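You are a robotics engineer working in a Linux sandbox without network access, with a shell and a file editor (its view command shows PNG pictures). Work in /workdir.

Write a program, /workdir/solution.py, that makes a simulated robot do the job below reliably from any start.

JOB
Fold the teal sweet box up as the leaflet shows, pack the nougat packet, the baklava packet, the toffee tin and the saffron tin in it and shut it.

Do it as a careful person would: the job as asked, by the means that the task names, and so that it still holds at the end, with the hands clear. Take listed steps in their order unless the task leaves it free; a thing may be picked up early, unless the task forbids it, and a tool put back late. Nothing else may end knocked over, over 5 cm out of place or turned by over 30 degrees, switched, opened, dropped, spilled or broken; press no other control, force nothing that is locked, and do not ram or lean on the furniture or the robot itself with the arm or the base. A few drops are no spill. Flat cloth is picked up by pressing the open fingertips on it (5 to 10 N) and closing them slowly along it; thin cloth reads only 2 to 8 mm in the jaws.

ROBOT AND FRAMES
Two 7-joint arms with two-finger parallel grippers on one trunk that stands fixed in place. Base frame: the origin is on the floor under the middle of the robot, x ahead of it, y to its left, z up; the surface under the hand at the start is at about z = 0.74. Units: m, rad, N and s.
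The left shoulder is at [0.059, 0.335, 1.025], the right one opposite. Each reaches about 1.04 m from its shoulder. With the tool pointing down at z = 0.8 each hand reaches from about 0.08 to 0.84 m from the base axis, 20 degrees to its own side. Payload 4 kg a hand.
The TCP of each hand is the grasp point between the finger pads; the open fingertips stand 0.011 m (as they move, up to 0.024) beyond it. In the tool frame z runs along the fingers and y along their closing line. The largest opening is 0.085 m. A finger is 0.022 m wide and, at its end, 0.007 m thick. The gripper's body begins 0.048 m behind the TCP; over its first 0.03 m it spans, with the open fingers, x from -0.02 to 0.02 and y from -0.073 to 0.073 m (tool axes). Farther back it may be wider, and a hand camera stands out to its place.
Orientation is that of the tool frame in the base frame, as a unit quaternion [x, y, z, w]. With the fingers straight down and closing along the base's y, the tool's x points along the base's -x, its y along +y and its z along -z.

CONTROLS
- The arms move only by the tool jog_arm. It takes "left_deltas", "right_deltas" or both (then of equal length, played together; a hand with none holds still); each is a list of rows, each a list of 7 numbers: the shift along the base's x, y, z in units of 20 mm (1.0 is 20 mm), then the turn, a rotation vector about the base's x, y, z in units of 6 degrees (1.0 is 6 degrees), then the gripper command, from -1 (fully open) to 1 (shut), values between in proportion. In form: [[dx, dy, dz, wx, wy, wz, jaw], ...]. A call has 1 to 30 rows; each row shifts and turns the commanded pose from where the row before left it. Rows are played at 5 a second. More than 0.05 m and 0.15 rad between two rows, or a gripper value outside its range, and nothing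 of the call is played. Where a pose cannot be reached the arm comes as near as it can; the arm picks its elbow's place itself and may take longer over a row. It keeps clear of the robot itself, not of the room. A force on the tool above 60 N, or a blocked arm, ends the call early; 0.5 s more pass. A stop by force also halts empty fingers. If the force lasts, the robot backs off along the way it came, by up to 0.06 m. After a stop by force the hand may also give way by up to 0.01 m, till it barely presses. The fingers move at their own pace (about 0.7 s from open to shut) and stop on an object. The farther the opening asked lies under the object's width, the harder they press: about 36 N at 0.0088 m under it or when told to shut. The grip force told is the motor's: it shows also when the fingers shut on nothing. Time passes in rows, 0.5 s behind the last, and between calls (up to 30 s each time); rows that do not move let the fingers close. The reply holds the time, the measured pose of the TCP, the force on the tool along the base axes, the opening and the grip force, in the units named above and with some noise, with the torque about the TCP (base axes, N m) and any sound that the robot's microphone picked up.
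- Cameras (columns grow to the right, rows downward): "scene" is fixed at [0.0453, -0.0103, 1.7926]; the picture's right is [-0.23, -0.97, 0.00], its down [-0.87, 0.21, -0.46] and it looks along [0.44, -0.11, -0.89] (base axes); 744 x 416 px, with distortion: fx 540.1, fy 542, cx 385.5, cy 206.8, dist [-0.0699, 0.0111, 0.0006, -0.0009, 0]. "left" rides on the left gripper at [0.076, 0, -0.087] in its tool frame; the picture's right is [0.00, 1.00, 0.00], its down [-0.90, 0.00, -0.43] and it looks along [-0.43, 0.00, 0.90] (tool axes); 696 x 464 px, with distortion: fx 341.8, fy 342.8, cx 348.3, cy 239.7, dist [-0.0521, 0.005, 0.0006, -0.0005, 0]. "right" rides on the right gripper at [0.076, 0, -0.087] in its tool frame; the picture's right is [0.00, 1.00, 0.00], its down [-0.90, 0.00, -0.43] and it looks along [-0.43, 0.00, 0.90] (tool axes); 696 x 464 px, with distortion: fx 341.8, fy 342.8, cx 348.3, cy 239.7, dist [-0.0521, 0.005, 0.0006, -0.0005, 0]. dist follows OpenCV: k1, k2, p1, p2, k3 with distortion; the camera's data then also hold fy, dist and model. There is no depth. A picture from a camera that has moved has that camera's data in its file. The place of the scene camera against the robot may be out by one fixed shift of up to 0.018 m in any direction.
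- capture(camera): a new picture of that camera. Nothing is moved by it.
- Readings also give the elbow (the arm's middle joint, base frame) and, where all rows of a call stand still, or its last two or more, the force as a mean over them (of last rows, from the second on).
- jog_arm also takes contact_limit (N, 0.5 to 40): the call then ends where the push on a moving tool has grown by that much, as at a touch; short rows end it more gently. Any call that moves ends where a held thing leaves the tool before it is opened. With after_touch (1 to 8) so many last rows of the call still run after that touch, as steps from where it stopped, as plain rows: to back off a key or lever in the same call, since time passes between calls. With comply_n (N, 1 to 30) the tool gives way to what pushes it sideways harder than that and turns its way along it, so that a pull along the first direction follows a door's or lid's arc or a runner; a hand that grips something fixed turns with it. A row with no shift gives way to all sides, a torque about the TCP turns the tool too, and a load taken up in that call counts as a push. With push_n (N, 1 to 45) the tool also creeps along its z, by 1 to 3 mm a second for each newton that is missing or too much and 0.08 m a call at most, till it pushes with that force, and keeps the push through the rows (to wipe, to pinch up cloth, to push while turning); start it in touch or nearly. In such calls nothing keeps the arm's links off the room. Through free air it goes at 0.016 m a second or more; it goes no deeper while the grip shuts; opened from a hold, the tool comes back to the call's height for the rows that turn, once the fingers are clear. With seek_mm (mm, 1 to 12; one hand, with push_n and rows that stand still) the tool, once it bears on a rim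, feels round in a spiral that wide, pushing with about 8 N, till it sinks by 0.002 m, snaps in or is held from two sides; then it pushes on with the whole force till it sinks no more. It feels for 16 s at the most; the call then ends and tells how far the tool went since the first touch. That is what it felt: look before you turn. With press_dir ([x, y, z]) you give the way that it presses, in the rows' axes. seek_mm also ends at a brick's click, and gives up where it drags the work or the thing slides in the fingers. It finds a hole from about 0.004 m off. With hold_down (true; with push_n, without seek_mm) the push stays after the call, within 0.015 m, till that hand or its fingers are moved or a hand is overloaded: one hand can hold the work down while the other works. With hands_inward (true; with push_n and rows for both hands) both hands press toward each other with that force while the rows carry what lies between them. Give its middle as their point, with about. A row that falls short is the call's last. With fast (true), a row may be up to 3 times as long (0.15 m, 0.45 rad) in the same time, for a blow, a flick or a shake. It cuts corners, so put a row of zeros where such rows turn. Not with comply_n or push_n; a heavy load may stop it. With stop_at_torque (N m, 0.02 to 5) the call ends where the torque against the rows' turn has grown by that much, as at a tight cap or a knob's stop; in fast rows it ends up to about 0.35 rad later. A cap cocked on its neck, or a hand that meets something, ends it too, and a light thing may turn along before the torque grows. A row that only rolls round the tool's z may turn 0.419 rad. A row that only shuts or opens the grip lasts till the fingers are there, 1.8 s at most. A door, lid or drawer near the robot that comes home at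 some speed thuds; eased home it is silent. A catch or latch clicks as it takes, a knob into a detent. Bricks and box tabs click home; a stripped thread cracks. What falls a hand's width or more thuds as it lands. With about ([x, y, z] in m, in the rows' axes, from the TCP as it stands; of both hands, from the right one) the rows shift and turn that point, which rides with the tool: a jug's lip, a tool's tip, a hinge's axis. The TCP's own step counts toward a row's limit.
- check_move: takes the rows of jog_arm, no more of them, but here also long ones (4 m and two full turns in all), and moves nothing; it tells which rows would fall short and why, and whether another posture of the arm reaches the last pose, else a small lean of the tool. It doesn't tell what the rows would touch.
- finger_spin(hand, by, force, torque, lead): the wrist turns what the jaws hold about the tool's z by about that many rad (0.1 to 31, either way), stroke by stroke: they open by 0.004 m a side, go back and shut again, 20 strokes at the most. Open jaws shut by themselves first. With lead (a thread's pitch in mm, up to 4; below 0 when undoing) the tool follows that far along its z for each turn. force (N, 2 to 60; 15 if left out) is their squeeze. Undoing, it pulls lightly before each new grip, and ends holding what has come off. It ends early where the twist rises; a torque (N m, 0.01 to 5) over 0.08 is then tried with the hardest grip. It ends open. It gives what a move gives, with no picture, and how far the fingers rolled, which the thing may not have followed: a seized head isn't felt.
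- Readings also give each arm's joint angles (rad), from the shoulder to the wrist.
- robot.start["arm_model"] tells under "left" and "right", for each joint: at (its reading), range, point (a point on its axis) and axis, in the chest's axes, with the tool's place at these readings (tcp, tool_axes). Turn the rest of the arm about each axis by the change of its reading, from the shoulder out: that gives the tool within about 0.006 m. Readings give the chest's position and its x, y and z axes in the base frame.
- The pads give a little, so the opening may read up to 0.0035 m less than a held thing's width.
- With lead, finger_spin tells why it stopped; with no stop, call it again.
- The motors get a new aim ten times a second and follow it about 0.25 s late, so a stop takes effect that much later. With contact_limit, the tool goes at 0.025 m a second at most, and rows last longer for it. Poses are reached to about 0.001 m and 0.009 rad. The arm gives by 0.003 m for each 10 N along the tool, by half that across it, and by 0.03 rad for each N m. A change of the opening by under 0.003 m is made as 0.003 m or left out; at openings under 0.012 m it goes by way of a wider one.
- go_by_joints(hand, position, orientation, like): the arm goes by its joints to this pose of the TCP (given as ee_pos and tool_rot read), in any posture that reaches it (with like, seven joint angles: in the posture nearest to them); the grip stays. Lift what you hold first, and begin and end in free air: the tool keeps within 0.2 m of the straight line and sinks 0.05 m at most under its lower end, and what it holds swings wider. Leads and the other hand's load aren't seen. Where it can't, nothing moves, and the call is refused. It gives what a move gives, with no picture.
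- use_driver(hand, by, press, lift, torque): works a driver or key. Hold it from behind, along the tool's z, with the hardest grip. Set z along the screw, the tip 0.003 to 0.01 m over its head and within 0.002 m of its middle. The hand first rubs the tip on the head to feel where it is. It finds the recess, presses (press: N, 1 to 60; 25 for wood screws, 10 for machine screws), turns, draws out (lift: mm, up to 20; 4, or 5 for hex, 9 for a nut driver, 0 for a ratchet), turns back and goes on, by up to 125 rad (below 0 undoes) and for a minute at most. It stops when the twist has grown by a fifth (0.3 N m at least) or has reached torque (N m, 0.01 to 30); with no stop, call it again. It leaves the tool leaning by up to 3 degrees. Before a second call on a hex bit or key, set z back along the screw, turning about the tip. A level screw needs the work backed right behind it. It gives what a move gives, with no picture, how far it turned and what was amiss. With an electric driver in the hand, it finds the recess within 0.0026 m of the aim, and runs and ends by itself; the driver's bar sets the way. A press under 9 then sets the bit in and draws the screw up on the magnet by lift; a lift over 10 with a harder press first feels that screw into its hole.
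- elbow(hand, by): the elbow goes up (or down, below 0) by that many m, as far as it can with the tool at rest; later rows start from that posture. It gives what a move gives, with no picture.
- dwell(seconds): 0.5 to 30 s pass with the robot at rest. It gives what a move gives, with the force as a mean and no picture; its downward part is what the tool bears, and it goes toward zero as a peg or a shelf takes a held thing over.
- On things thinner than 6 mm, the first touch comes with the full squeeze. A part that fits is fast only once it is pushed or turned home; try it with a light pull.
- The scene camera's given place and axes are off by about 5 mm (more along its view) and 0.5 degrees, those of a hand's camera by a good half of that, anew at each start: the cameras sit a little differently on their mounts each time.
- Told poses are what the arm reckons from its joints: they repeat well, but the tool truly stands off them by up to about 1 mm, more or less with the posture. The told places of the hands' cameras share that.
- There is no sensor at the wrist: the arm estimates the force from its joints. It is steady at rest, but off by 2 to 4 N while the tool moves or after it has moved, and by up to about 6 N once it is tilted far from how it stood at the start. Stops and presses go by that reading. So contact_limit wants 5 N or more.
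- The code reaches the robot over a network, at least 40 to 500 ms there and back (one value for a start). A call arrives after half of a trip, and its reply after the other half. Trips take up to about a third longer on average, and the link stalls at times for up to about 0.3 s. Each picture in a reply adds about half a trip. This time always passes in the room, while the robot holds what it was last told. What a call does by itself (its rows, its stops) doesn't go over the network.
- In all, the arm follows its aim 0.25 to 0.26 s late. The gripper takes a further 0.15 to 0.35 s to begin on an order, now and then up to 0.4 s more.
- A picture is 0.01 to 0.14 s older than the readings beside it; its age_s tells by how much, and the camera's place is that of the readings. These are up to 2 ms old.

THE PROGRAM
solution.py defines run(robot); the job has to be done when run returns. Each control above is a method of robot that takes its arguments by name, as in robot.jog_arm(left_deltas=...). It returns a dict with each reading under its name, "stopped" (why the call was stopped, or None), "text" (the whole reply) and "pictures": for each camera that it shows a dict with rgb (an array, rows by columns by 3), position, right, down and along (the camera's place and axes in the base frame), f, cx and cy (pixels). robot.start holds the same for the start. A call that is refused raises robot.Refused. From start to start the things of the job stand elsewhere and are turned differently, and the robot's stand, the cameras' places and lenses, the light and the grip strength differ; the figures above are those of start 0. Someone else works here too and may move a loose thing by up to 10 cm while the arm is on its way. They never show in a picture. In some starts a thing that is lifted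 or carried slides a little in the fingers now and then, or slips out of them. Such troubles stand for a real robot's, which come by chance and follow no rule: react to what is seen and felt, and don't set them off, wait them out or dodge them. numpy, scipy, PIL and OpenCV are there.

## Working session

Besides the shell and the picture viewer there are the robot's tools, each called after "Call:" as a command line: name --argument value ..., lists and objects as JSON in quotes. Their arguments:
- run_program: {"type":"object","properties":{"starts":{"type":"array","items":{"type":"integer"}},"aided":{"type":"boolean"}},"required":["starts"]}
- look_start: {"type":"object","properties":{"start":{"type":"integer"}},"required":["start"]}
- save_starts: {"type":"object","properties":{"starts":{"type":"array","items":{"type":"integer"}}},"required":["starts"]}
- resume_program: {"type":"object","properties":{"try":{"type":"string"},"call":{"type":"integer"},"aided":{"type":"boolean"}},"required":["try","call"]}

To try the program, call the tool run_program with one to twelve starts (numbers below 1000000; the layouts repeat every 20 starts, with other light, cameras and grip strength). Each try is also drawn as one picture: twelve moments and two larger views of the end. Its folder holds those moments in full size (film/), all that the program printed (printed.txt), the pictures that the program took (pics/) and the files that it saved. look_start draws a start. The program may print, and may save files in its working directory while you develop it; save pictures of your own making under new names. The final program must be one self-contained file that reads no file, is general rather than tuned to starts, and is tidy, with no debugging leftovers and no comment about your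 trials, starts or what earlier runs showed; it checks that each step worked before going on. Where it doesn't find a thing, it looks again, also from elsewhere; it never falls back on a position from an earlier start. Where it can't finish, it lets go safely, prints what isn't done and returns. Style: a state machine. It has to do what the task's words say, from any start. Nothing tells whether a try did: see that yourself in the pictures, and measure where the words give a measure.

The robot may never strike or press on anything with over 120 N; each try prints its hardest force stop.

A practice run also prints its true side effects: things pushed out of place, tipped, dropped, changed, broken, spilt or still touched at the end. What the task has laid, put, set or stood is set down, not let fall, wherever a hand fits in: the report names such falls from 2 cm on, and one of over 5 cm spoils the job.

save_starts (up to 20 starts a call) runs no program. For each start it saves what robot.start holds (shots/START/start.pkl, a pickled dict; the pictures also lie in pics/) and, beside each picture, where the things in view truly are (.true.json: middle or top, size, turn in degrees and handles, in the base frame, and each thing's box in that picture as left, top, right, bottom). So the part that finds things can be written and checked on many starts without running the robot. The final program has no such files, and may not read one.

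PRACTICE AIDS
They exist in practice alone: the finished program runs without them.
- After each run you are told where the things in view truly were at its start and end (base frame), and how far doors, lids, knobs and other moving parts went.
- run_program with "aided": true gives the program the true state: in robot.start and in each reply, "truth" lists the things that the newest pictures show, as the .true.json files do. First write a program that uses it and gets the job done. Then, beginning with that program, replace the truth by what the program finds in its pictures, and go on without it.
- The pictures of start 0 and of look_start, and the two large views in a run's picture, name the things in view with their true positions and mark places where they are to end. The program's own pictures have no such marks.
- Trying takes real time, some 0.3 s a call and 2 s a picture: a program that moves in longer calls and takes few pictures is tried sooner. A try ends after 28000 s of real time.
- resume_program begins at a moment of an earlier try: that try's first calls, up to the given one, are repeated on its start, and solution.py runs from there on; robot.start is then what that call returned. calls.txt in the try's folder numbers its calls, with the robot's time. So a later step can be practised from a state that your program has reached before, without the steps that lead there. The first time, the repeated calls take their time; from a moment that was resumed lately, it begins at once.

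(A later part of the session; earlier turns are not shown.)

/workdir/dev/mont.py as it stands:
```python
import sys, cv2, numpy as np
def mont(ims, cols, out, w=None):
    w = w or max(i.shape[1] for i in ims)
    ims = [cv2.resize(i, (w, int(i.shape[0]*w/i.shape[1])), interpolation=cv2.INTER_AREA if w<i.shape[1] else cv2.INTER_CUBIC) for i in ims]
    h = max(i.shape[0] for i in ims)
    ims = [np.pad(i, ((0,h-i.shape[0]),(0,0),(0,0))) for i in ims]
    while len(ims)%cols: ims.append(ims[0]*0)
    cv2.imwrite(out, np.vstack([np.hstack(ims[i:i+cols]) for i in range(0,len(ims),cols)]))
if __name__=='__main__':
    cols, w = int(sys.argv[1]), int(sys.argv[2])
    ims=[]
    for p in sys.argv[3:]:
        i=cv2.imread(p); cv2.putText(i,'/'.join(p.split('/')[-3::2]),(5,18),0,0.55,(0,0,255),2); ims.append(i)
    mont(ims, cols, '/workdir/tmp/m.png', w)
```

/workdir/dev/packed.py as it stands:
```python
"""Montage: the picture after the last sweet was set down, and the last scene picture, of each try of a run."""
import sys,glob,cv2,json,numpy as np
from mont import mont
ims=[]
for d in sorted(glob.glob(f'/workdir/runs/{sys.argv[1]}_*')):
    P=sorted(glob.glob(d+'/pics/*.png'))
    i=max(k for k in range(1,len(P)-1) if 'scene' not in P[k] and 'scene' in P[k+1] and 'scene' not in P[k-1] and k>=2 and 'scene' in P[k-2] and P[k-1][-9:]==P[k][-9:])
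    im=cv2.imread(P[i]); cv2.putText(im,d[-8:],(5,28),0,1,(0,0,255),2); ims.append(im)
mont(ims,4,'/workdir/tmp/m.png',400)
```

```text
truly, at the start (base frame, m): teal sweet box middle [0.493, 0.194, 0.745], turned -177.0 degrees; nougat packet middle [0.433, 0.478, 0.754], turned -38.0 degrees; teal sweet box inside top [0.493, 0.192, 0.747], turned -177.0 degrees; baklava packet middle [0.391, -0.246, 0.754], turned -143.0 degrees; toffee tin middle [0.608, 0.481, 0.753], turned 85.0 degrees; saffron tin middle [0.585, -0.336, 0.749], turned -106.0 degrees; teal sweet box inner wall middle [0.485, 0.364, 0.745], turned to 0.0 degrees (shut 90.0, open 0.0); teal sweet box wall top middle [0.486, 0.337, 0.745], turned to -0.0 degrees (shut 90.0, open 0.0); teal sweet box front wall middle [0.488, 0.309, 0.745], turned to -0.0 degrees (shut 90.0, open 0.0); teal sweet box right front ear middle [0.367, 0.305, 0.745], turned to -0.0 degrees (shut 90.0, open 0.0); teal sweet box right lid wing middle [0.394, -0.041, 0.745], turned to 0.0 degrees (shut 90.0, open 0.0); teal sweet box left front ear middle [0.608, 0.317, 0.745], turned to -0.0 degrees (shut 90.0, open 0.0); teal sweet box right back ear middle [0.379, 0.073, 0.745], turned to 0.0 degrees (shut 90.0, open 0.0); teal sweet box lid middle [0.504, -0.032, 0.745], turned to 0.0 degrees (shut 90.0, open 0.0); teal sweet box lid flap middle [0.509, -0.138, 0.745], turned to 0.0 degrees (shut 90.0, open 0.0); teal sweet box right side middle [0.373, 0.188, 0.745], turned to 0.0 degrees (shut 90.0, open 0.0)
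truly, at the end (base frame, m): teal sweet box middle [0.497, 0.197, 0.745], turned -177.0 degrees; teal sweet box inside top [0.497, 0.195, 0.747], turned -177.0 degrees; teal sweet box wall top middle [0.492, 0.285, 0.793], turned to 92.4 degrees (shut 90.0, open 0.0); teal sweet box front wall middle [0.492, 0.289, 0.77], turned to 89.4 degrees (shut 90.0, open 0.0); teal sweet box inner wall middle [0.493, 0.282, 0.77], turned to 86.7 degrees (shut 90.0, open 0.0); teal sweet box lid flap middle [0.493, 0.277, 0.77], turned to 85.8 degrees (shut 90.0, open 0.0); teal sweet box back wall middle [0.501, 0.104, 0.77], turned to 87.4 degrees (shut 90.0, open 0.0); teal sweet box left back ear middle [0.571, 0.112, 0.77], turned to 89.4 degrees (shut 90.0, open 0.0); teal sweet box lid middle [0.497, 0.19, 0.792], turned to 93.8 degrees (shut 90.0, open 0.0); grey work mat middle [0.497, 0.134, 0.742], turned -87.0 degrees; teal sweet box left side middle [0.593, 0.202, 0.77], turned to 89.4 degrees (shut 90.0, open 0.0); teal sweet box left lid wing middle [0.59, 0.197, 0.773], turned to 87.8 degrees (shut 90.0, open 0.0); teal sweet box right lid wing middle [0.404, 0.188, 0.773], turned to 87.8 degrees (shut 90.0, open 0.0); teal sweet box right side middle [0.4, 0.192, 0.77], turned to 89.4 degrees (shut 90.0, open 0.0); box leaflet middle [0.823, 0.123, 0.873], turned -93.0 degrees
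truly, parts that move: teal sweet box inner wall turns from 90 (shut) to 0 (open) degrees: 0 at the start, 0 to 123.7 on the way, 86.7 at the end; teal sweet box wall top turns from 90 (shut) to 0 (open) degrees: -0 at the start, -0 to 94.2 on the way, 92.4 at the end; teal sweet box front wall turns from 90 (shut) to 0 (open) degrees: -0 at the start, -0 to 91.3 on the way, 89.4 at the end; teal sweet box right front ear turns from 90 (shut) to 0 (open) degrees: -0 at the start, -0 to 169.9 on the way, 89.6 at the end; teal sweet box right lid wing turns from 90 (shut) to 0 (open) degrees: 0 at the start, 0 to 89.9 on the way, 87.8 at the end; teal sweet box left front ear turns from 90 (shut) to 0 (open) degrees: -0 at the start, -0 to 165.7 on the way, 89.6 at the end; teal sweet box right back ear turns from 90 (shut) to 0 (open) degrees: 0 at the start, 0 to 172 on the way, 89.4 at the end; teal sweet box lid turns from 90 (shut) to 0 (open) degrees: 0 at the start, -6.2 to 93.8 on the way, 93.8 at the end
The box is folded, packed and shut.

start 130: the program ran to its end; ended at 472 s after 296 calls; force stops 0; side effects: none; picture: runs/058_start130/film.png
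truly, at the start (base frame, m): teal sweet box middle [0.586, 0.065, 0.745], turned 180.0 degrees; nougat packet middle [0.724, 0.292, 0.754], turned 70.0 degrees; teal sweet box inside top [0.586, 0.063, 0.747], turned 180.0 degrees; baklava packet middle [0.45, -0.348, 0.754], turned -30.0 degrees; toffee tin middle [0.534, 0.408, 0.752], turned -78.0 degrees; saffron tin middle [0.719, -0.307, 0.753], turned -47.0 degrees; teal sweet box right front ear middle [0.466, 0.183, 0.745], turned to -0.0 degrees (shut 90.0, open 0.0); teal sweet box wall top middle [0.587, 0.208, 0.745], turned to -0.0 degrees (shut 90.0, open 0.0); teal sweet box front wall middle [0.587, 0.181, 0.745], turned to -0.0 degrees (shut 90.0, open 0.0); teal sweet box inner wall middle [0.587, 0.235, 0.745], turned to 0.0 degrees (shut 90.0, open 0.0); teal sweet box right side middle [0.466, 0.065, 0.745], turned to 0.0 degrees (shut 90.0, open 0.0); teal sweet box right lid wing middle [0.475, -0.164, 0.745], turned to 0.0 degrees (shut 90.0, open 0.0); teal sweet box left front ear middle [0.707, 0.182, 0.745], turned to -0.0 degrees (shut 90.0, open 0.0); teal sweet box right back ear middle [0.465, -0.05, 0.745], turned to 0.0 degrees (shut 90.0, open 0.0); grey work mat middle [0.586, 0.005, 0.742], turned -90.0 degrees; teal sweet box left side middle [0.707, 0.064, 0.745], turned to 0.0 degrees (shut 90.0, open 0.0)
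truly, at the end (base frame, m): teal sweet box middle [0.588, 0.065, 0.745], turned 179.0 degrees; teal sweet box wall top middle [0.589, 0.154, 0.794], turned to 90.4 degrees (shut 90.0, open 0.0); teal sweet box front wall middle [0.589, 0.157, 0.77], turned to 89.4 degrees (shut 90.0, open 0.0); teal sweet box inner wall middle [0.589, 0.15, 0.77], turned to 88.8 degrees (shut 90.0, open 0.0); teal sweet box lid flap middle [0.589, 0.146, 0.771], turned to 86.0 degrees (shut 90.0, open 0.0); teal sweet box back wall middle [0.587, -0.027, 0.77], turned to 87.4 degrees (shut 90.0, open 0.0); teal sweet box left back ear middle [0.657, -0.024, 0.77], turned to 89.5 degrees (shut 90.0, open 0.0); teal sweet box lid middle [0.588, 0.058, 0.792], turned to 93.6 degrees (shut 90.0, open 0.0); grey work mat middle [0.586, 0.005, 0.742], turned -90.0 degrees; teal sweet box left side middle [0.685, 0.064, 0.77], turned to 89.4 degrees (shut 90.0, open 0.0); teal sweet box left lid wing middle [0.681, 0.06, 0.773], turned to 87.7 degrees (shut 90.0, open 0.0); teal sweet box right lid wing middle [0.495, 0.062, 0.773], turned to 87.7 degrees (shut 90.0, open 0.0); teal sweet box right side middle [0.491, 0.067, 0.77], turned to 89.4 degrees (shut 90.0, open 0.0); box leaflet middle [0.903, 0.023, 0.873], turned -95.0 degrees
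truly, parts that move: teal sweet box right front ear turns from 90 (shut) to 0 (open) degrees: -0 at the start, -0 to 170.4 on the way, 89.6 at the end; teal sweet box wall top turns from 90 (shut) to 0 (open) degrees: -0 at the start, -0 to 96.4 on the way, 90.4 at the end; teal sweet box front wall turns from 90 (shut) to 0 (open) degrees: -0 at the start, -0 to 90.6 on the way, 89.4 at the end; teal sweet box inner wall turns from 90 (shut) to 0 (open) degrees: 0 at the start, 0 to 109.6 on the way, 88.8 at the end; teal sweet box right side turns from 90 (shut) to 0 (open) degrees: 0 at the start, 0 to 90.2 on the way, 89.4 at the end; teal sweet box right lid wing turns from 90 (shut) to 0 (open) degrees: 0 at the start, 0 to 89.6 on the way, 87.7 at the end; teal sweet box left front ear turns from 90 (shut) to 0 (open) degrees: -0 at the start, -0 to 166.2 on the way, 89.6 at the end; teal sweet box right back ear turns from 90 (shut) to 0 (open) degrees: 0 at the start, 0 to 172 on the way, 89.3 at the end
The box is folded, packed and shut.

start 131: the program ran to its end; ended at 587 s after 296 calls; force stops 0; side effects: none; picture: runs/058_start131/film.png
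truly, at the start (base frame, m): teal sweet box middle [0.561, 0.018, 0.745], turned 179.0 degrees; nougat packet middle [0.39, 0.239, 0.754], turned 97.0 degrees; teal sweet box inside top [0.561, 0.017, 0.747], turned 179.0 degrees; baklava packet middle [0.397, -0.344, 0.754], turned -140.0 degrees; toffee tin middle [0.631, 0.359, 0.752], turned 131.0 degrees; saffron tin middle [0.579, -0.454, 0.752], turned 153.0 degrees; teal sweet box wall top middle [0.563, 0.161, 0.745], turned to -0.0 degrees (shut 90.0, open 0.0); teal sweet box front wall middle [0.562, 0.134, 0.745], turned to -0.0 degrees (shut 90.0, open 0.0); teal sweet box inner wall middle [0.563, 0.188, 0.745], turned to 0.0 degrees (shut 90.0, open 0.0); teal sweet box right front ear middle [0.442, 0.137, 0.745], turned to -0.0 degrees (shut 90.0, open 0.0); teal sweet box right side middle [0.44, 0.02, 0.745], turned to 0.0 degrees (shut 90.0, open 0.0); teal sweet box left front ear middle [0.683, 0.134, 0.745], turned to -0.0 degrees (shut 90.0, open 0.0); teal sweet box right lid wing middle [0.447, -0.21, 0.745], turned to 0.0 degrees (shut 90.0, open 0.0); teal sweet box right back ear middle [0.439, -0.095, 0.745], turned to 0.0 degrees (shut 90.0, open 0.0); grey work mat middle [0.56, -0.041, 0.742], turned -91.0 degrees; teal sweet box left side middle [0.681, 0.017, 0.745], turned to 0.0 degrees (shut 90.0, open 0.0)
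truly, at the end (base frame, m): teal sweet box middle [0.56, 0.015, 0.745], turned -180.0 degrees; teal sweet box inside top [0.56, 0.014, 0.747], turned -180.0 degrees; teal sweet box wall top middle [0.56, 0.104, 0.793], turned to 93.3 degrees (shut 90.0, open 0.0); teal sweet box front wall middle [0.56, 0.107, 0.77], turned to 89.4 degrees (shut 90.0, open 0.0); teal sweet box inner wall middle [0.56, 0.1, 0.77], turned to 85.9 degrees (shut 90.0, open 0.0); teal sweet box lid flap middle [0.56, 0.096, 0.77], turned to 85.9 degrees (shut 90.0, open 0.0); teal sweet box back wall middle [0.56, -0.077, 0.77], turned to 87.4 degrees (shut 90.0, open 0.0); teal sweet box left back ear middle [0.63, -0.073, 0.77], turned to 89.4 degrees (shut 90.0, open 0.0); teal sweet box lid middle [0.56, 0.008, 0.792], turned to 93.8 degrees (shut 90.0, open 0.0); teal sweet box left side middle [0.657, 0.016, 0.77], turned to 89.5 degrees (shut 90.0, open 0.0); teal sweet box left lid wing middle [0.653, 0.011, 0.773], turned to 87.8 degrees (shut 90.0, open 0.0); grey work mat middle [0.56, -0.042, 0.742], turned -91.0 degrees; teal sweet box right lid wing middle [0.467, 0.011, 0.773], turned to 87.8 degrees (shut 90.0, open 0.0); teal sweet box right side middle [0.463, 0.015, 0.77], turned to 89.5 degrees (shut 90.0, open 0.0); box leaflet middle [0.87, -0.026, 0.873], turned -91.0 degrees
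truly, parts that move: teal sweet box wall top turns from 90 (shut) to 0 (open) degrees: -0 at the start, -0 to 115.5 on the way, 93.3 at the end; teal sweet box front wall turns from 90 (shut) to 0 (open) degrees: -0 at the start, -0 to 90.5 on the way, 89.4 at the end; teal sweet box inner wall turns from 90 (shut) to 0 (open) degrees: 0 at the start, -1.4 to 109.9 on the way, 85.9 at the end; teal sweet box right front ear turns from 90 (shut) to 0 (open) degrees: -0 at the start, -0 to 172 on the way, 89.6 at the end; teal sweet box right side turns from 90 (shut) to 0 (open) degrees: 0 at the start, 0 to 90.9 on the way, 89.5 at the end; teal sweet box left front ear turns from 90 (shut) to 0 (open) degrees: -0 at the start, -0 to 167.6 on the way, 89.6 at the end; teal sweet box right lid wing turns from 90 (shut) to 0 (open) degrees: 0 at the start, 0 to 90.1 on the way, 87.8 at the end; teal sweet box right back ear turns from 90 (shut) to 0 (open) degrees: 0 at the start, 0 to 172 on the way, 89.4 at the end
The box is folded, packed and shut.

start 145: the program ran to its end; ended at 430 s after 299 calls; force stops 0; side effects: none; picture: runs/058_start145/film.png
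truly, at the start (base frame, m): teal sweet box middle [0.649, 0.129, 0.745], turned 177.0 degrees; nougat packet middle [0.604, 0.545, 0.75], turned 36.0 degrees; teal sweet box inside top [0.649, 0.128, 0.747], turned 177.0 degrees; baklava packet middle [0.61, -0.377, 0.75], turned 9.0 degrees; toffee tin middle [0.731, 0.431, 0.753], turned 42.0 degrees; saffron tin middle [0.658, -0.282, 0.753], turned -64.0 degrees; teal sweet box right lid wing middle [0.528, -0.095, 0.745], turned to 0.0 degrees (shut 90.0, open 0.0); teal sweet box lid middle [0.639, -0.097, 0.745], turned to 0.0 degrees (shut 90.0, open 0.0); teal sweet box lid flap middle [0.634, -0.203, 0.745], turned to 0.0 degrees (shut 90.0, open 0.0); teal sweet box right back ear middle [0.523, 0.019, 0.745], turned to 0.0 degrees (shut 90.0, open 0.0); teal sweet box right front ear middle [0.534, 0.252, 0.745], turned to -0.0 degrees (shut 90.0, open 0.0); teal sweet box back wall middle [0.644, 0.014, 0.745], turned to -0.0 degrees (shut 90.0, open 0.0); teal sweet box inner wall middle [0.656, 0.299, 0.745], turned to 0.0 degrees (shut 90.0, open 0.0); teal sweet box wall top middle [0.655, 0.272, 0.745], turned to -0.0 degrees (shut 90.0, open 0.0); teal sweet box front wall middle [0.654, 0.245, 0.745], turned to -0.0 degrees (shut 90.0, open 0.0); teal sweet box left lid wing middle [0.749, -0.105, 0.745], turned to 0.0 degrees (shut 90.0, open 0.0)
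truly, at the end (base frame, m): teal sweet box middle [0.657, 0.132, 0.745], turned 176.0 degrees; teal sweet box inside top [0.657, 0.131, 0.747], turned 176.0 degrees; teal sweet box wall top middle [0.663, 0.221, 0.793], turned to 91.8 degrees (shut 90.0, open 0.0); teal sweet box front wall middle [0.663, 0.224, 0.77], turned to 89.4 degrees (shut 90.0, open 0.0); teal sweet box inner wall middle [0.662, 0.217, 0.77], turned to 87.3 degrees (shut 90.0, open 0.0); teal sweet box lid flap middle [0.662, 0.212, 0.77], turned to 85.9 degrees (shut 90.0, open 0.0); teal sweet box back wall middle [0.651, 0.04, 0.77], turned to 87.4 degrees (shut 90.0, open 0.0); teal sweet box left back ear middle [0.721, 0.04, 0.77], turned to 89.4 degrees (shut 90.0, open 0.0); teal sweet box lid middle [0.657, 0.125, 0.792], turned to 93.8 degrees (shut 90.0, open 0.0); grey work mat middle [0.646, 0.07, 0.742], turned -93.0 degrees; teal sweet box left side middle [0.754, 0.126, 0.77], turned to 89.4 degrees (shut 90.0, open 0.0); teal sweet box left lid wing middle [0.749, 0.122, 0.773], turned to 87.8 degrees (shut 90.0, open 0.0); teal sweet box right lid wing middle [0.564, 0.134, 0.773], turned to 87.8 degrees (shut 90.0, open 0.0); teal sweet box right side middle [0.56, 0.139, 0.77], turned to 89.4 degrees (shut 90.0, open 0.0); box leaflet middle [0.956, 0.075, 0.873], turned -90.0 degrees
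truly, parts that move: teal sweet box right lid wing turns from 90 (shut) to 0 (open) degrees: 0 at the start, 0 to 90.1 on the way, 87.8 at the end; teal sweet box lid turns from 90 (shut) to 0 (open) degrees: 0 at the start, -1 to 93.8 on the way, 93.8 at the end; teal sweet box lid flap turns from 90 (shut) to 0 (open) degrees: 0 at the start, 0 to 100.1 on the way, 85.9 at the end; teal sweet box right back ear turns from 90 (shut) to 0 (open) degrees: 0 at the start, 0 to 172 on the way, 89.4 at the end; teal sweet box right front ear turns from 90 (shut) to 0 (open) degrees: -0 at the start, -0 to 171.5 on the way, 89.6 at the end; teal sweet box back wall turns from 90 (shut) to 0 (open) degrees: -0 at the start, -0.2 to 90.5 on the way, 87.4 at the end; teal sweet box inner wall turns from 90 (shut) to 0 (open) degrees: 0 at the start, -3.3 to 109.8 on the way, 87.3 at the end; teal sweet box wall top turns from 90 (shut) to 0 (open) degrees: -0 at the start, -0 to 119.1 on the way, 91.8 at the end
The box is folded, packed and shut.

start 146: the program ran to its end; ended at 452 s after 296 calls; force stops 0; side effects: none; picture: runs/058_start146/film.png
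truly, at the start (base frame, m): teal sweet box middle [0.462, 0.139, 0.745], turned 179.0 degrees; nougat packet middle [0.449, 0.523, 0.75], turned 88.0 degrees; teal sweet box inside top [0.462, 0.137, 0.747], turned 179.0 degrees; baklava packet middle [0.594, -0.228, 0.754], turned -132.0 degrees; toffee tin middle [0.306, 0.348, 0.753], turned -168.0 degrees; saffron tin middle [0.296, -0.258, 0.753], turned -161.0 degrees; teal sweet box right back ear middle [0.34, 0.026, 0.745], turned to 0.0 degrees (shut 90.0, open 0.0); teal sweet box right lid wing middle [0.347, -0.088, 0.745], turned to 0.0 degrees (shut 90.0, open 0.0); teal sweet box back wall middle [0.46, 0.023, 0.745], turned to -0.0 degrees (shut 90.0, open 0.0); teal sweet box lid middle [0.458, -0.087, 0.745], turned to 0.0 degrees (shut 90.0, open 0.0); grey work mat middle [0.461, 0.079, 0.742], turned -91.0 degrees; teal sweet box right side middle [0.341, 0.141, 0.745], turned to 0.0 degrees (shut 90.0, open 0.0); teal sweet box inner wall middle [0.465, 0.309, 0.745], turned to 0.0 degrees (shut 90.0, open 0.0); teal sweet box lid flap middle [0.456, -0.193, 0.745], turned to 0.0 degrees (shut 90.0, open 0.0); teal sweet box wall top middle [0.465, 0.282, 0.745], turned to -0.0 degrees (shut 90.0, open 0.0); teal sweet box left lid wing middle [0.569, -0.093, 0.745], turned to 0.0 degrees (shut 90.0, open 0.0)
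truly, at the end (base frame, m): teal sweet box middle [0.463, 0.138, 0.745], turned 179.0 degrees; teal sweet box inside top [0.463, 0.136, 0.747], turned 179.0 degrees; teal sweet box wall top middle [0.465, 0.227, 0.793], turned to 93.5 degrees (shut 90.0, open 0.0); teal sweet box front wall middle [0.465, 0.23, 0.77], turned to 89.4 degrees (shut 90.0, open 0.0); teal sweet box inner wall middle [0.465, 0.223, 0.769], turned to 85.6 degrees (shut 90.0, open 0.0); teal sweet box lid flap middle [0.465, 0.218, 0.769], turned to 85.5 degrees (shut 90.0, open 0.0); teal sweet box back wall middle [0.461, 0.045, 0.77], turned to 87.4 degrees (shut 90.0, open 0.0); teal sweet box left back ear middle [0.53, 0.048, 0.77], turned to 89.4 degrees (shut 90.0, open 0.0); teal sweet box lid middle [0.463, 0.131, 0.791], turned to 94.1 degrees (shut 90.0, open 0.0); teal sweet box left side middle [0.56, 0.136, 0.77], turned to 89.6 degrees (shut 90.0, open 0.0); teal sweet box left lid wing middle [0.556, 0.131, 0.772], turned to 87.8 degrees (shut 90.0, open 0.0); grey work mat middle [0.461, 0.079, 0.742], turned -91.0 degrees; teal sweet box right lid wing middle [0.37, 0.136, 0.772], turned to 87.8 degrees (shut 90.0, open 0.0); teal sweet box right side middle [0.366, 0.14, 0.77], turned to 89.6 degrees (shut 90.0, open 0.0); box leaflet middle [0.769, 0.047, 0.873], turned -86.0 degrees
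truly, parts that move: teal sweet box right back ear turns from 90 (shut) to 0 (open) degrees: 0 at the start, 0 to 172 on the way, 89.4 at the end; teal sweet box right lid wing turns from 90 (shut) to 0 (open) degrees: 0 at the start, 0 to 89.4 on the way, 87.8 at the end; teal sweet box back wall turns from 90 (shut) to 0 (open) degrees: -0 at the start, -0.5 to 90.5 on the way, 87.4 at the end; teal sweet box lid turns from 90 (shut) to 0 (open) degrees: 0 at the start, -1.3 to 94.1 on the way, 94.1 at the end; teal sweet box right side turns from 90 (shut) to 0 (open) degrees: 0 at the start, 0 to 90.1 on the way, 89.6 at the end; teal sweet box inner wall turns from 90 (shut) to 0 (open) degrees: 0 at the start, -0.8 to 108.7 on the way, 85.6 at the end; teal sweet box lid flap turns from 90 (shut) to 0 (open) degrees: 0 at the start, 0 to 99.5 on the way, 85.5 at the end; teal sweet box wall top turns from 90 (shut) to 0 (open) degrees: -0 at the start, -0 to 114.7 on the way, 93.5 at the end
The box is folded, packed and shut.

start 149: the program ran to its end; ended at 459 s after 304 calls; force stops 0; side effects: none; picture: runs/058_start149/film.png
truly, at the start (base frame, m): teal sweet box middle [0.493, 0.194, 0.745], turned -177.0 degrees; nougat packet middle [0.433, 0.478, 0.754], turned -38.0 degrees; teal sweet box inside top [0.494, 0.192, 0.747], turned -177.0 degrees; baklava packet middle [0.39, -0.247, 0.754], turned -143.0 degrees; toffee tin middle [0.608, 0.481, 0.753], turned 85.0 degrees; saffron tin middle [0.585, -0.336, 0.749], turned -106.0 degrees; teal sweet box lid flap middle [0.509, -0.138, 0.745], turned to 0.0 degrees (shut 90.0, open 0.0); teal sweet box lid middle [0.504, -0.032, 0.745], turned to 0.0 degrees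 (shut 90.0, open 0.0); teal sweet box left lid wing middle [0.615, -0.03, 0.745], turned to 0.0 degrees (shut 90.0, open 0.0); teal sweet box inner wall middle [0.485, 0.363, 0.745], turned to 0.0 degrees (shut 90.0, open 0.0); teal sweet box wall top middle [0.487, 0.337, 0.745], turned to -0.0 degrees (shut 90.0, open 0.0); teal sweet box right lid wing middle [0.394, -0.041, 0.745], turned to 0.0 degrees (shut 90.0, open 0.0); teal sweet box front wall middle [0.488, 0.309, 0.745], turned to -0.0 degrees (shut 90.0, open 0.0); teal sweet box right front ear middle [0.367, 0.305, 0.745], turned to -0.0 degrees (shut 90.0, open 0.0); teal sweet box back wall middle [0.499, 0.078, 0.745], turned to -0.0 degrees (shut 90.0, open 0.0); teal sweet box left front ear middle [0.608, 0.317, 0.745], turned to -0.0 degrees (shut 90.0, open 0.0)
truly, at the end (base frame, m): teal sweet box middle [0.495, 0.194, 0.745], turned -178.0 degrees; teal sweet box inside top [0.495, 0.192, 0.747], turned -178.0 degrees; teal sweet box wall top middle [0.492, 0.283, 0.794], turned to 90.1 degrees (shut 90.0, open 0.0); teal sweet box front wall middle [0.492, 0.286, 0.77], turned to 89.4 degrees (shut 90.0, open 0.0); teal sweet box inner wall middle [0.492, 0.279, 0.77], turned to 89.1 degrees (shut 90.0, open 0.0); teal sweet box lid flap middle [0.492, 0.274, 0.771], turned to 86.1 degrees (shut 90.0, open 0.0); teal sweet box back wall middle [0.498, 0.101, 0.77], turned to 87.4 degrees (shut 90.0, open 0.0); teal sweet box left back ear middle [0.567, 0.108, 0.77], turned to 89.5 degrees (shut 90.0, open 0.0); teal sweet box lid middle [0.495, 0.187, 0.792], turned to 93.6 degrees (shut 90.0, open 0.0); teal sweet box left side middle [0.591, 0.197, 0.77], turned to 89.4 degrees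 (shut 90.0, open 0.0); teal sweet box left lid wing middle [0.588, 0.193, 0.773], turned to 87.7 degrees (shut 90.0, open 0.0); grey work mat middle [0.496, 0.134, 0.742], turned -87.0 degrees; teal sweet box right lid wing middle [0.402, 0.187, 0.773], turned to 87.7 degrees (shut 90.0, open 0.0); teal sweet box right side middle [0.398, 0.191, 0.77], turned to 89.4 degrees (shut 90.0, open 0.0); box leaflet middle [0.823, 0.122, 0.873], turned -93.0 degrees
truly, parts that move: teal sweet box lid flap turns from 90 (shut) to 0 (open) degrees: 0 at the start, 0 to 100.2 on the way, 86.1 at the end; teal sweet box lid turns from 90 (shut) to 0 (open) degrees: 0 at the start, -1.1 to 93.6 on the way, 93.6 at the end; teal sweet box left lid wing turns from 90 (shut) to 0 (open) degrees: 0 at the start, 0 to 87.7 on the way, 87.7 at the end; teal sweet box inner wall turns from 90 (shut) to 0 (open) degrees: 0 at the start, 0 to 121.2 on the way, 89.1 at the end; teal sweet box wall top turns from 90 (shut) to 0 (open) degrees: -0 at the start, -0 to 91.5 on the way, 90.1 at the end; teal sweet box right lid wing turns from 90 (shut) to 0 (open) degrees: 0 at the start, 0 to 89.7 on the way, 87.7 at the end; teal sweet box front wall turns from 90 (shut) to 0 (open) degrees: -0 at the start, -0 to 91.5 on the way, 89.4 at the end; teal sweet box right front ear turns from 90 (shut) to 0 (open) degrees: -0 at the start, -0 to 172 on the way, 89.6 at the end
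The box is folded, packed and shut.

start 150: the program ran to its end; ended at 452 s after 296 calls; force stops 0; side effects: none; picture: runs/058_start150/film.png
truly, at the start (base frame, m): teal sweet box middle [0.586, 0.065, 0.745], turned 180.0 degrees; nougat packet middle [0.724, 0.292, 0.754], turned 70.0 degrees; teal sweet box inside top [0.586, 0.063, 0.747], turned 180.0 degrees; baklava packet middle [0.45, -0.348, 0.754], turned -30.0 degrees; toffee tin middle [0.534, 0.408, 0.752], turned -78.0 degrees; saffron tin middle [0.719, -0.307, 0.753], turned -47.0 degrees; teal sweet box inner wall middle [0.587, 0.235, 0.745], turned to 0.0 degrees (shut 90.0, open 0.0); teal sweet box wall top middle [0.587, 0.208, 0.745], turned to -0.0 degrees (shut 90.0, open 0.0); teal sweet box front wall middle [0.587, 0.181, 0.745], turned to -0.0 degrees (shut 90.0, open 0.0); teal sweet box right front ear middle [0.466, 0.183, 0.745], turned to -0.0 degrees (shut 90.0, open 0.0); teal sweet box left front ear middle [0.707, 0.182, 0.745], turned to -0.0 degrees (shut 90.0, open 0.0); teal sweet box right lid wing middle [0.475, -0.164, 0.745], turned to 0.0 degrees (shut 90.0, open 0.0); teal sweet box right back ear middle [0.465, -0.05, 0.745], turned to 0.0 degrees (shut 90.0, open 0.0); teal sweet box lid middle [0.585, -0.161, 0.745], turned to 0.0 degrees (shut 90.0, open 0.0); teal sweet box right side middle [0.466, 0.065, 0.745], turned to 0.0 degrees (shut 90.0, open 0.0); teal sweet box back wall middle [0.586, -0.051, 0.745], turned to -0.0 degrees (shut 90.0, open 0.0)
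truly, at the end (base frame, m): teal sweet box middle [0.586, 0.066, 0.745], turned 179.0 degrees; teal sweet box inside top [0.586, 0.064, 0.747], turned 179.0 degrees; teal sweet box wall top middle [0.588, 0.154, 0.794], turned to 90.5 degrees (shut 90.0, open 0.0); teal sweet box front wall middle [0.588, 0.157, 0.77], turned to 89.4 degrees (shut 90.0, open 0.0); teal sweet box inner wall middle [0.588, 0.15, 0.77], turned to 88.7 degrees (shut 90.0, open 0.0); teal sweet box lid flap middle [0.588, 0.146, 0.77], turned to 85.8 degrees (shut 90.0, open 0.0); teal sweet box back wall middle [0.585, -0.027, 0.77], turned to 87.4 degrees (shut 90.0, open 0.0); teal sweet box left back ear middle [0.655, -0.024, 0.77], turned to 89.5 degrees (shut 90.0, open 0.0); teal sweet box lid middle [0.586, 0.059, 0.791], turned to 93.9 degrees (shut 90.0, open 0.0); grey work mat middle [0.586, 0.005, 0.742], turned -90.0 degrees; teal sweet box left side middle [0.683, 0.064, 0.77], turned to 89.4 degrees (shut 90.0, open 0.0); teal sweet box left lid wing middle [0.679, 0.06, 0.773], turned to 87.8 degrees (shut 90.0, open 0.0); teal sweet box right lid wing middle [0.494, 0.063, 0.773], turned to 87.8 degrees (shut 90.0, open 0.0); teal sweet box right side middle [0.49, 0.067, 0.77], turned to 89.4 degrees (shut 90.0, open 0.0); box leaflet middle [0.903, 0.023, 0.873], turned -95.0 degrees
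truly, parts that move: teal sweet box inner wall turns from 90 (shut) to 0 (open) degrees: 0 at the start, 0 to 110.1 on the way, 88.7 at the end; teal sweet box wall top turns from 90 (shut) to 0 (open) degrees: -0 at the start, -0 to 96.7 on the way, 90.5 at the end; teal sweet box front wall turns from 90 (shut) to 0 (open) degrees: -0 at the start, -0 to 90.7 on the way, 89.4 at the end; teal sweet box right front ear turns from 90 (shut) to 0 (open) degrees: -0 at the start, -0 to 171.7 on the way, 89.6 at the end; teal sweet box left front ear turns from 90 (shut) to 0 (open) degrees: -0 at the start, -0 to 165.2 on the way, 89.6 at the end; teal sweet box right lid wing turns from 90 (shut) to 0 (open) degrees: 0 at the start, 0 to 89.8 on the way, 87.8 at the end; teal sweet box right back ear turns from 90 (shut) to 0 (open) degrees: 0 at the start, 0 to 172 on the way, 89.4 at the end; teal sweet box lid turns from 90 (shut) to 0 (open) degrees: 0 at the start, -1.1 to 93.9 on the way, 93.9 at the end
The box is folded, packed and shut.
```

```bash
cd /workdir/dev; cmp ../solution.py old/f057/solution.py && echo same; awk '$1>=168 && $1<=262' ../runs/058_start127/calls.txt | awk '{printf "%s:%s:%s ", $1,$2,substr($4,1,3)}'; echo; ls ../runs/058_start127/pics | grep png | sed -n '88,150p' | tr '\n' ' '
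```

```text
same
168:238.1:jog 169:242.3:jog 170:246.7:jog 171:246.8:cap 172:247.0:cap 173:247.2:cap 174:250.2:jog 175:251.2:elb 176:253.0:jog 177:253.1:cap 178:253.2:cap 179:253.4:cap 180:256.8:jog 181:259.2:jog 182:262.6:jog 183:262.7:cap 184:262.9:cap 185:263.0:cap 186:266.4:jog 187:270.0:jog 188:272.8:jog 189:272.9:cap 190:273.1:cap 191:273.3:cap 192:277.8:jog 193:277.9:cap 194:278.1:cap 195:278.2:cap 196:282.9:jog 197:282.9:cap 198:284.9:jog 199:284.9:cap 200:286.3:jog 201:288.1:jog 202:290.1:jog 203:291.1:jog 204:292.8:jog 205:295.1:jog 206:295.1:cap 207:295.3:cap 208:295.5:cap 209:298.4:jog 210:298.6:cap 211:298.7:cap 212:298.9:cap 213:304.0:jog 214:304.1:cap 215:306.3:jog 216:306.4:cap 217:307.8:jog 218:309.6:jog 219:311.9:jog 220:312.9:jog 221:316.3:jog 222:318.6:jog 223:320.8:jog 224:320.9:cap 225:321.1:cap 226:321.3:cap 227:325.3:jog 228:325.4:cap 229:325.5:cap 230:325.7:cap 231:330.2:jog 232:330.3:cap 233:330.4:cap 234:330.6:cap 235:335.1:jog 236:335.2:cap 237:335.4:cap 238:335.6:cap 239:341.1:jog 240:341.2:cap 241:341.4:cap 242:341.6:cap 243:346.9:jog 244:350.5:jog 245:350.6:cap 246:353.8:jog 247:353.9:cap 248:354.1:cap 249:354.2:cap 250:358.2:jog 251:358.3:cap 252:358.5:cap 253:358.6:cap 254:363.1:jog 255:363.2:cap 256:363.4:cap 257:363.6:cap 258:368.8:jog 259:368.9:cap 260:369.1:cap 261:369.3:cap 262:374.5:jog 
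196_scene.png 197_left.png 198_right.png 202_scene.png 203_left.png 204_right.png 208_scene.png 209_left.png 210_right.png 212_scene.png 213_left.png 214_right.png 216_left.png 218_left.png 226_scene.png 227_left.png 228_right.png 230_scene.png 231_left.png 232_right.png 234_left.png 236_left.png 245_scene.png 246_left.png 247_right.png 249_scene.png 250_left.png 251_right.png 253_scene.png 254_left.png 255_right.png 257_scene.png 258_left.png 259_right.png 261_scene.png 262_left.png 263_right.png 266_left.png 268_scene.png 269_left.png 270_right.png 272_scene.png 273_left.png 274_right.png 276_scene.png 277_left.png 278_right.png 280_scene.png 281_left.png 282_right.png 284_scene.png 285_left.png 286_right.png 289_left.png 291_scene.png 292_left.png 293_right.png 295_scene.png 296_left.png 297_right.png 299_right.png 301_right.png 312_scene.png 
```

View /workdir/runs/058_start127/film.png

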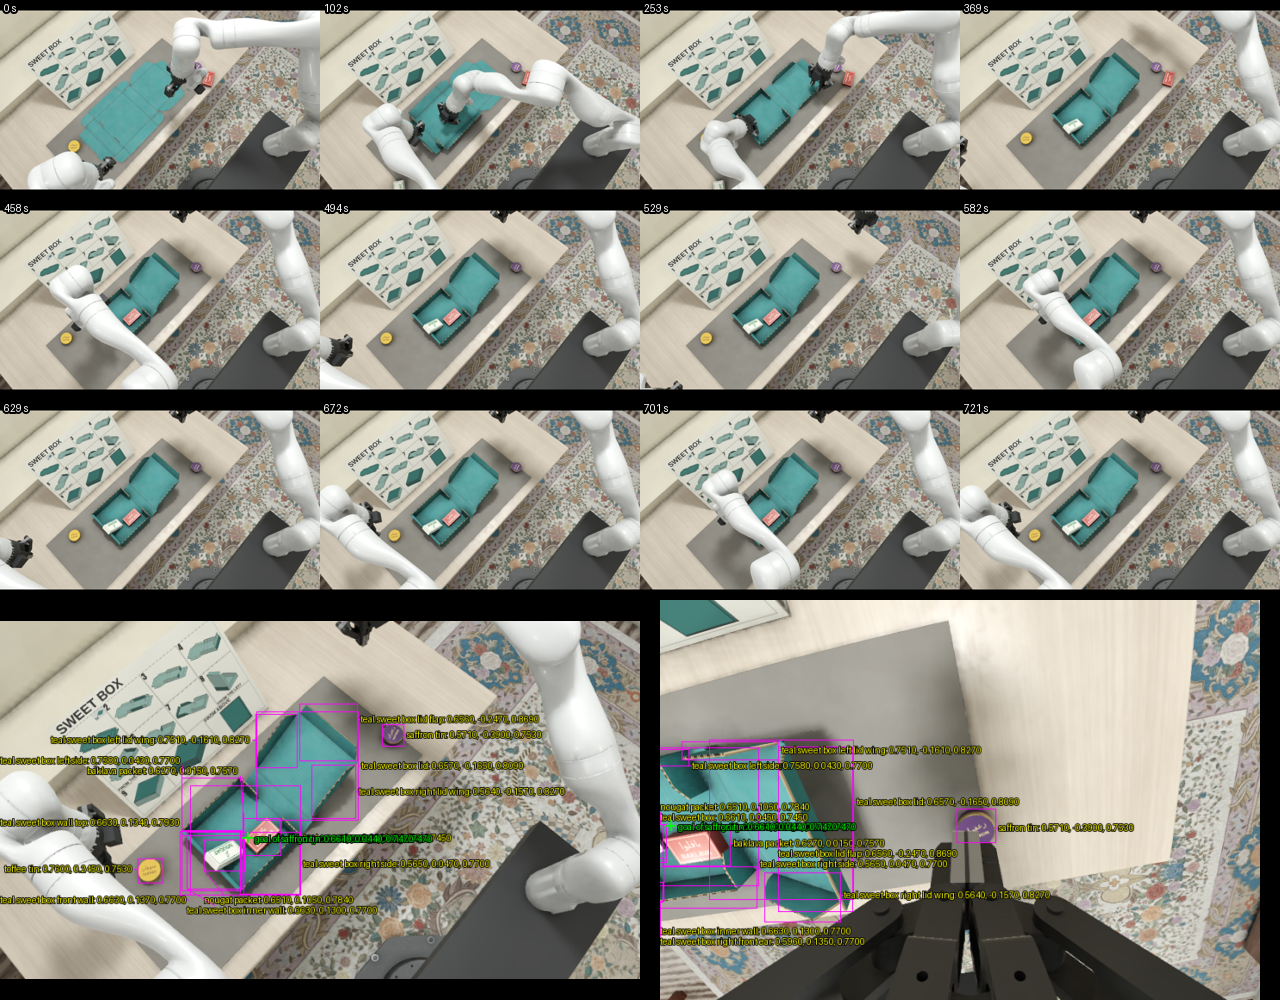

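```bash
cd /workdir/dev; P=../runs/058_start127/pics; python3 mont.py 3 460 $P/218_left.png $P/227_left.png $P/236_left.png $P/246_left.png $P/250_left.png $P/266_left.png $P/289_left.png $(ls $P/*_left.png | sed -n '/3[0-9][0-9]_/p' | sed -n '6p;12p'); cat f/drop.py; cat dt.sh; cat ck.py
```

```text
DROPS = {DROPS}
_put_in = Job.put_in
def put_in(self, hand, sweet):
    todo = DROPS.get(sweet.name[:3])
    if not todo: return _put_in(self, hand, sweet)
    u, v, w, spin = todo.pop(0); arms = self.arms
    if hand == R and arms.pose(R)[1] < -300:
        arms.go(R, at(w=110), *[arms.reachable(R, at(-152, y, 110, spin, (0, 0)), 260, 15) for y in (-385, max(v, -385))])
    self.travel(**{hand: [at(u, v, w, spin, (0, 0))]})
    print("DROP", sweet.name, u, v, w)
    try: arms.go(hand, at(gap=arms.aim(hand)[6] + 14), STILL, STILL, STILL)
    except Setback: pass
    raise Setback("dropped on purpose")
Job.put_in = put_in
NEXT["pack"] = lambda j, n: n if n == "pack" or FULL else None
FULL = False
#!/bin/bash
cd /workdir/dev; sed "s/{DROPS}/$1/; s/FULL = False/FULL = ${2:-False}/" f/drop.py > f/d2.py; ./mkf.sh h.py r.py d2.py
"""ck.py RUN CALL STATE PACKED -> f/r.py, a begin() for resume_program."""
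from rp import *
d,n,state,packed=sys.argv[1],int(sys.argv[2]),sys.argv[3],int(sys.argv[4])
r=Run(d); e=next(e for e in r.ev if e[0]=='follow' and e[1]>n); f=next(e for e in r.ev if e[0]=='find'); first=next(e for e in r.ev if e[0]=='follow')
open('f/r.py','w').write(f'''
def begin(job):
    b = job.box; b.state = np.array({e[3].tolist()}); b.covariance = np.diag({np.diag(e[4]).tolist()}); b.firm = {e[5]}
    job.state = "{state}"; job.arms.frame = b.frame; job.home = Frame(*{first[3][:4].tolist()})
    job.balances = {{k: np.array(v, np.float32) for k, v in { {k:v.tolist() for k,v in f[8].items()} }.items()}}
    for s in job.sweets[:{packed}]:
        job.unpacked.remove(s); s.place = np.array([*b.frame.point([*s.slot, CARD + s.size[2]]), b.frame.yaw + 90])
    print("spins", [job.arms.aim(h)[3] for h in HANDS])
''')
```

View /workdir/tmp/m.png

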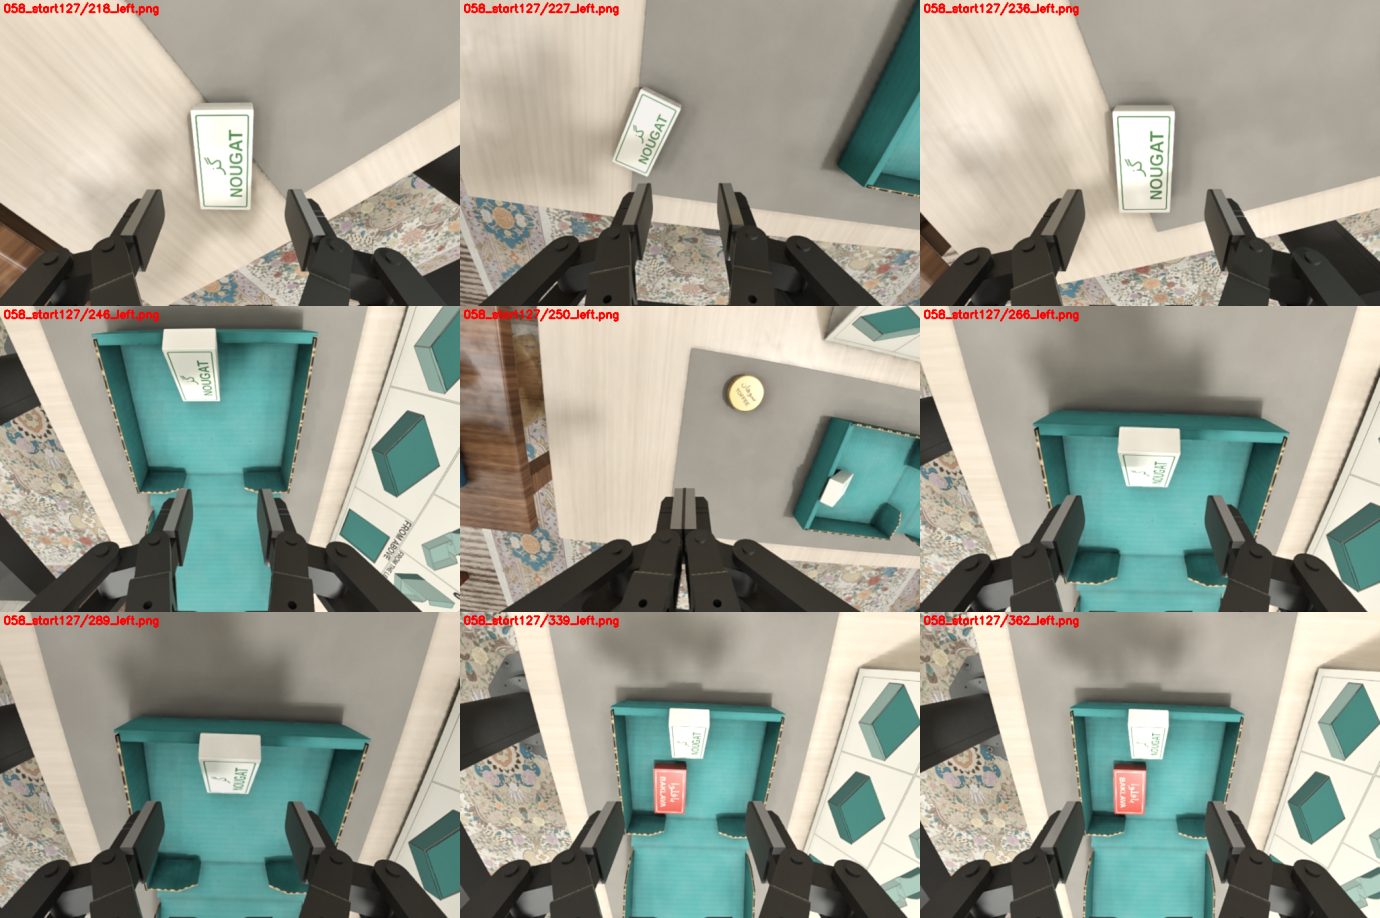

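```bash
cd /workdir/dev; cmp /workdir/solution.py old/f057/solution.py && echo same; wc -l f/*.py; python3 packed.py 058; ls /workdir/runs | tail -30
```

```text
same
   70 f/a_base.py
  223 f/b_arms.py
  350 f/c_box.py
   17 f/d2.py
  142 f/d_sweets.py
   17 f/drop.py
  781 f/e_job.py
   99 f/h.py
    8 f/r.py
    8 f/r_pack60.py
    6 f/sab.py
   12 f/x1.py
   45 f/x2.py
 1778 total
056_start1027
056_start1028
056_start1029
056_start1034
056_start1036
056_start63
057_start112
057_start113
057_start114
057_start115
057_start116
057_start117
057_start118
057_start119
057_start120
057_start121
057_start122
057_start123
058_start124
058_start125
058_start126
058_start127
058_start128
058_start129
058_start130
058_start131
058_start145
058_start146
058_start149
058_start150
```

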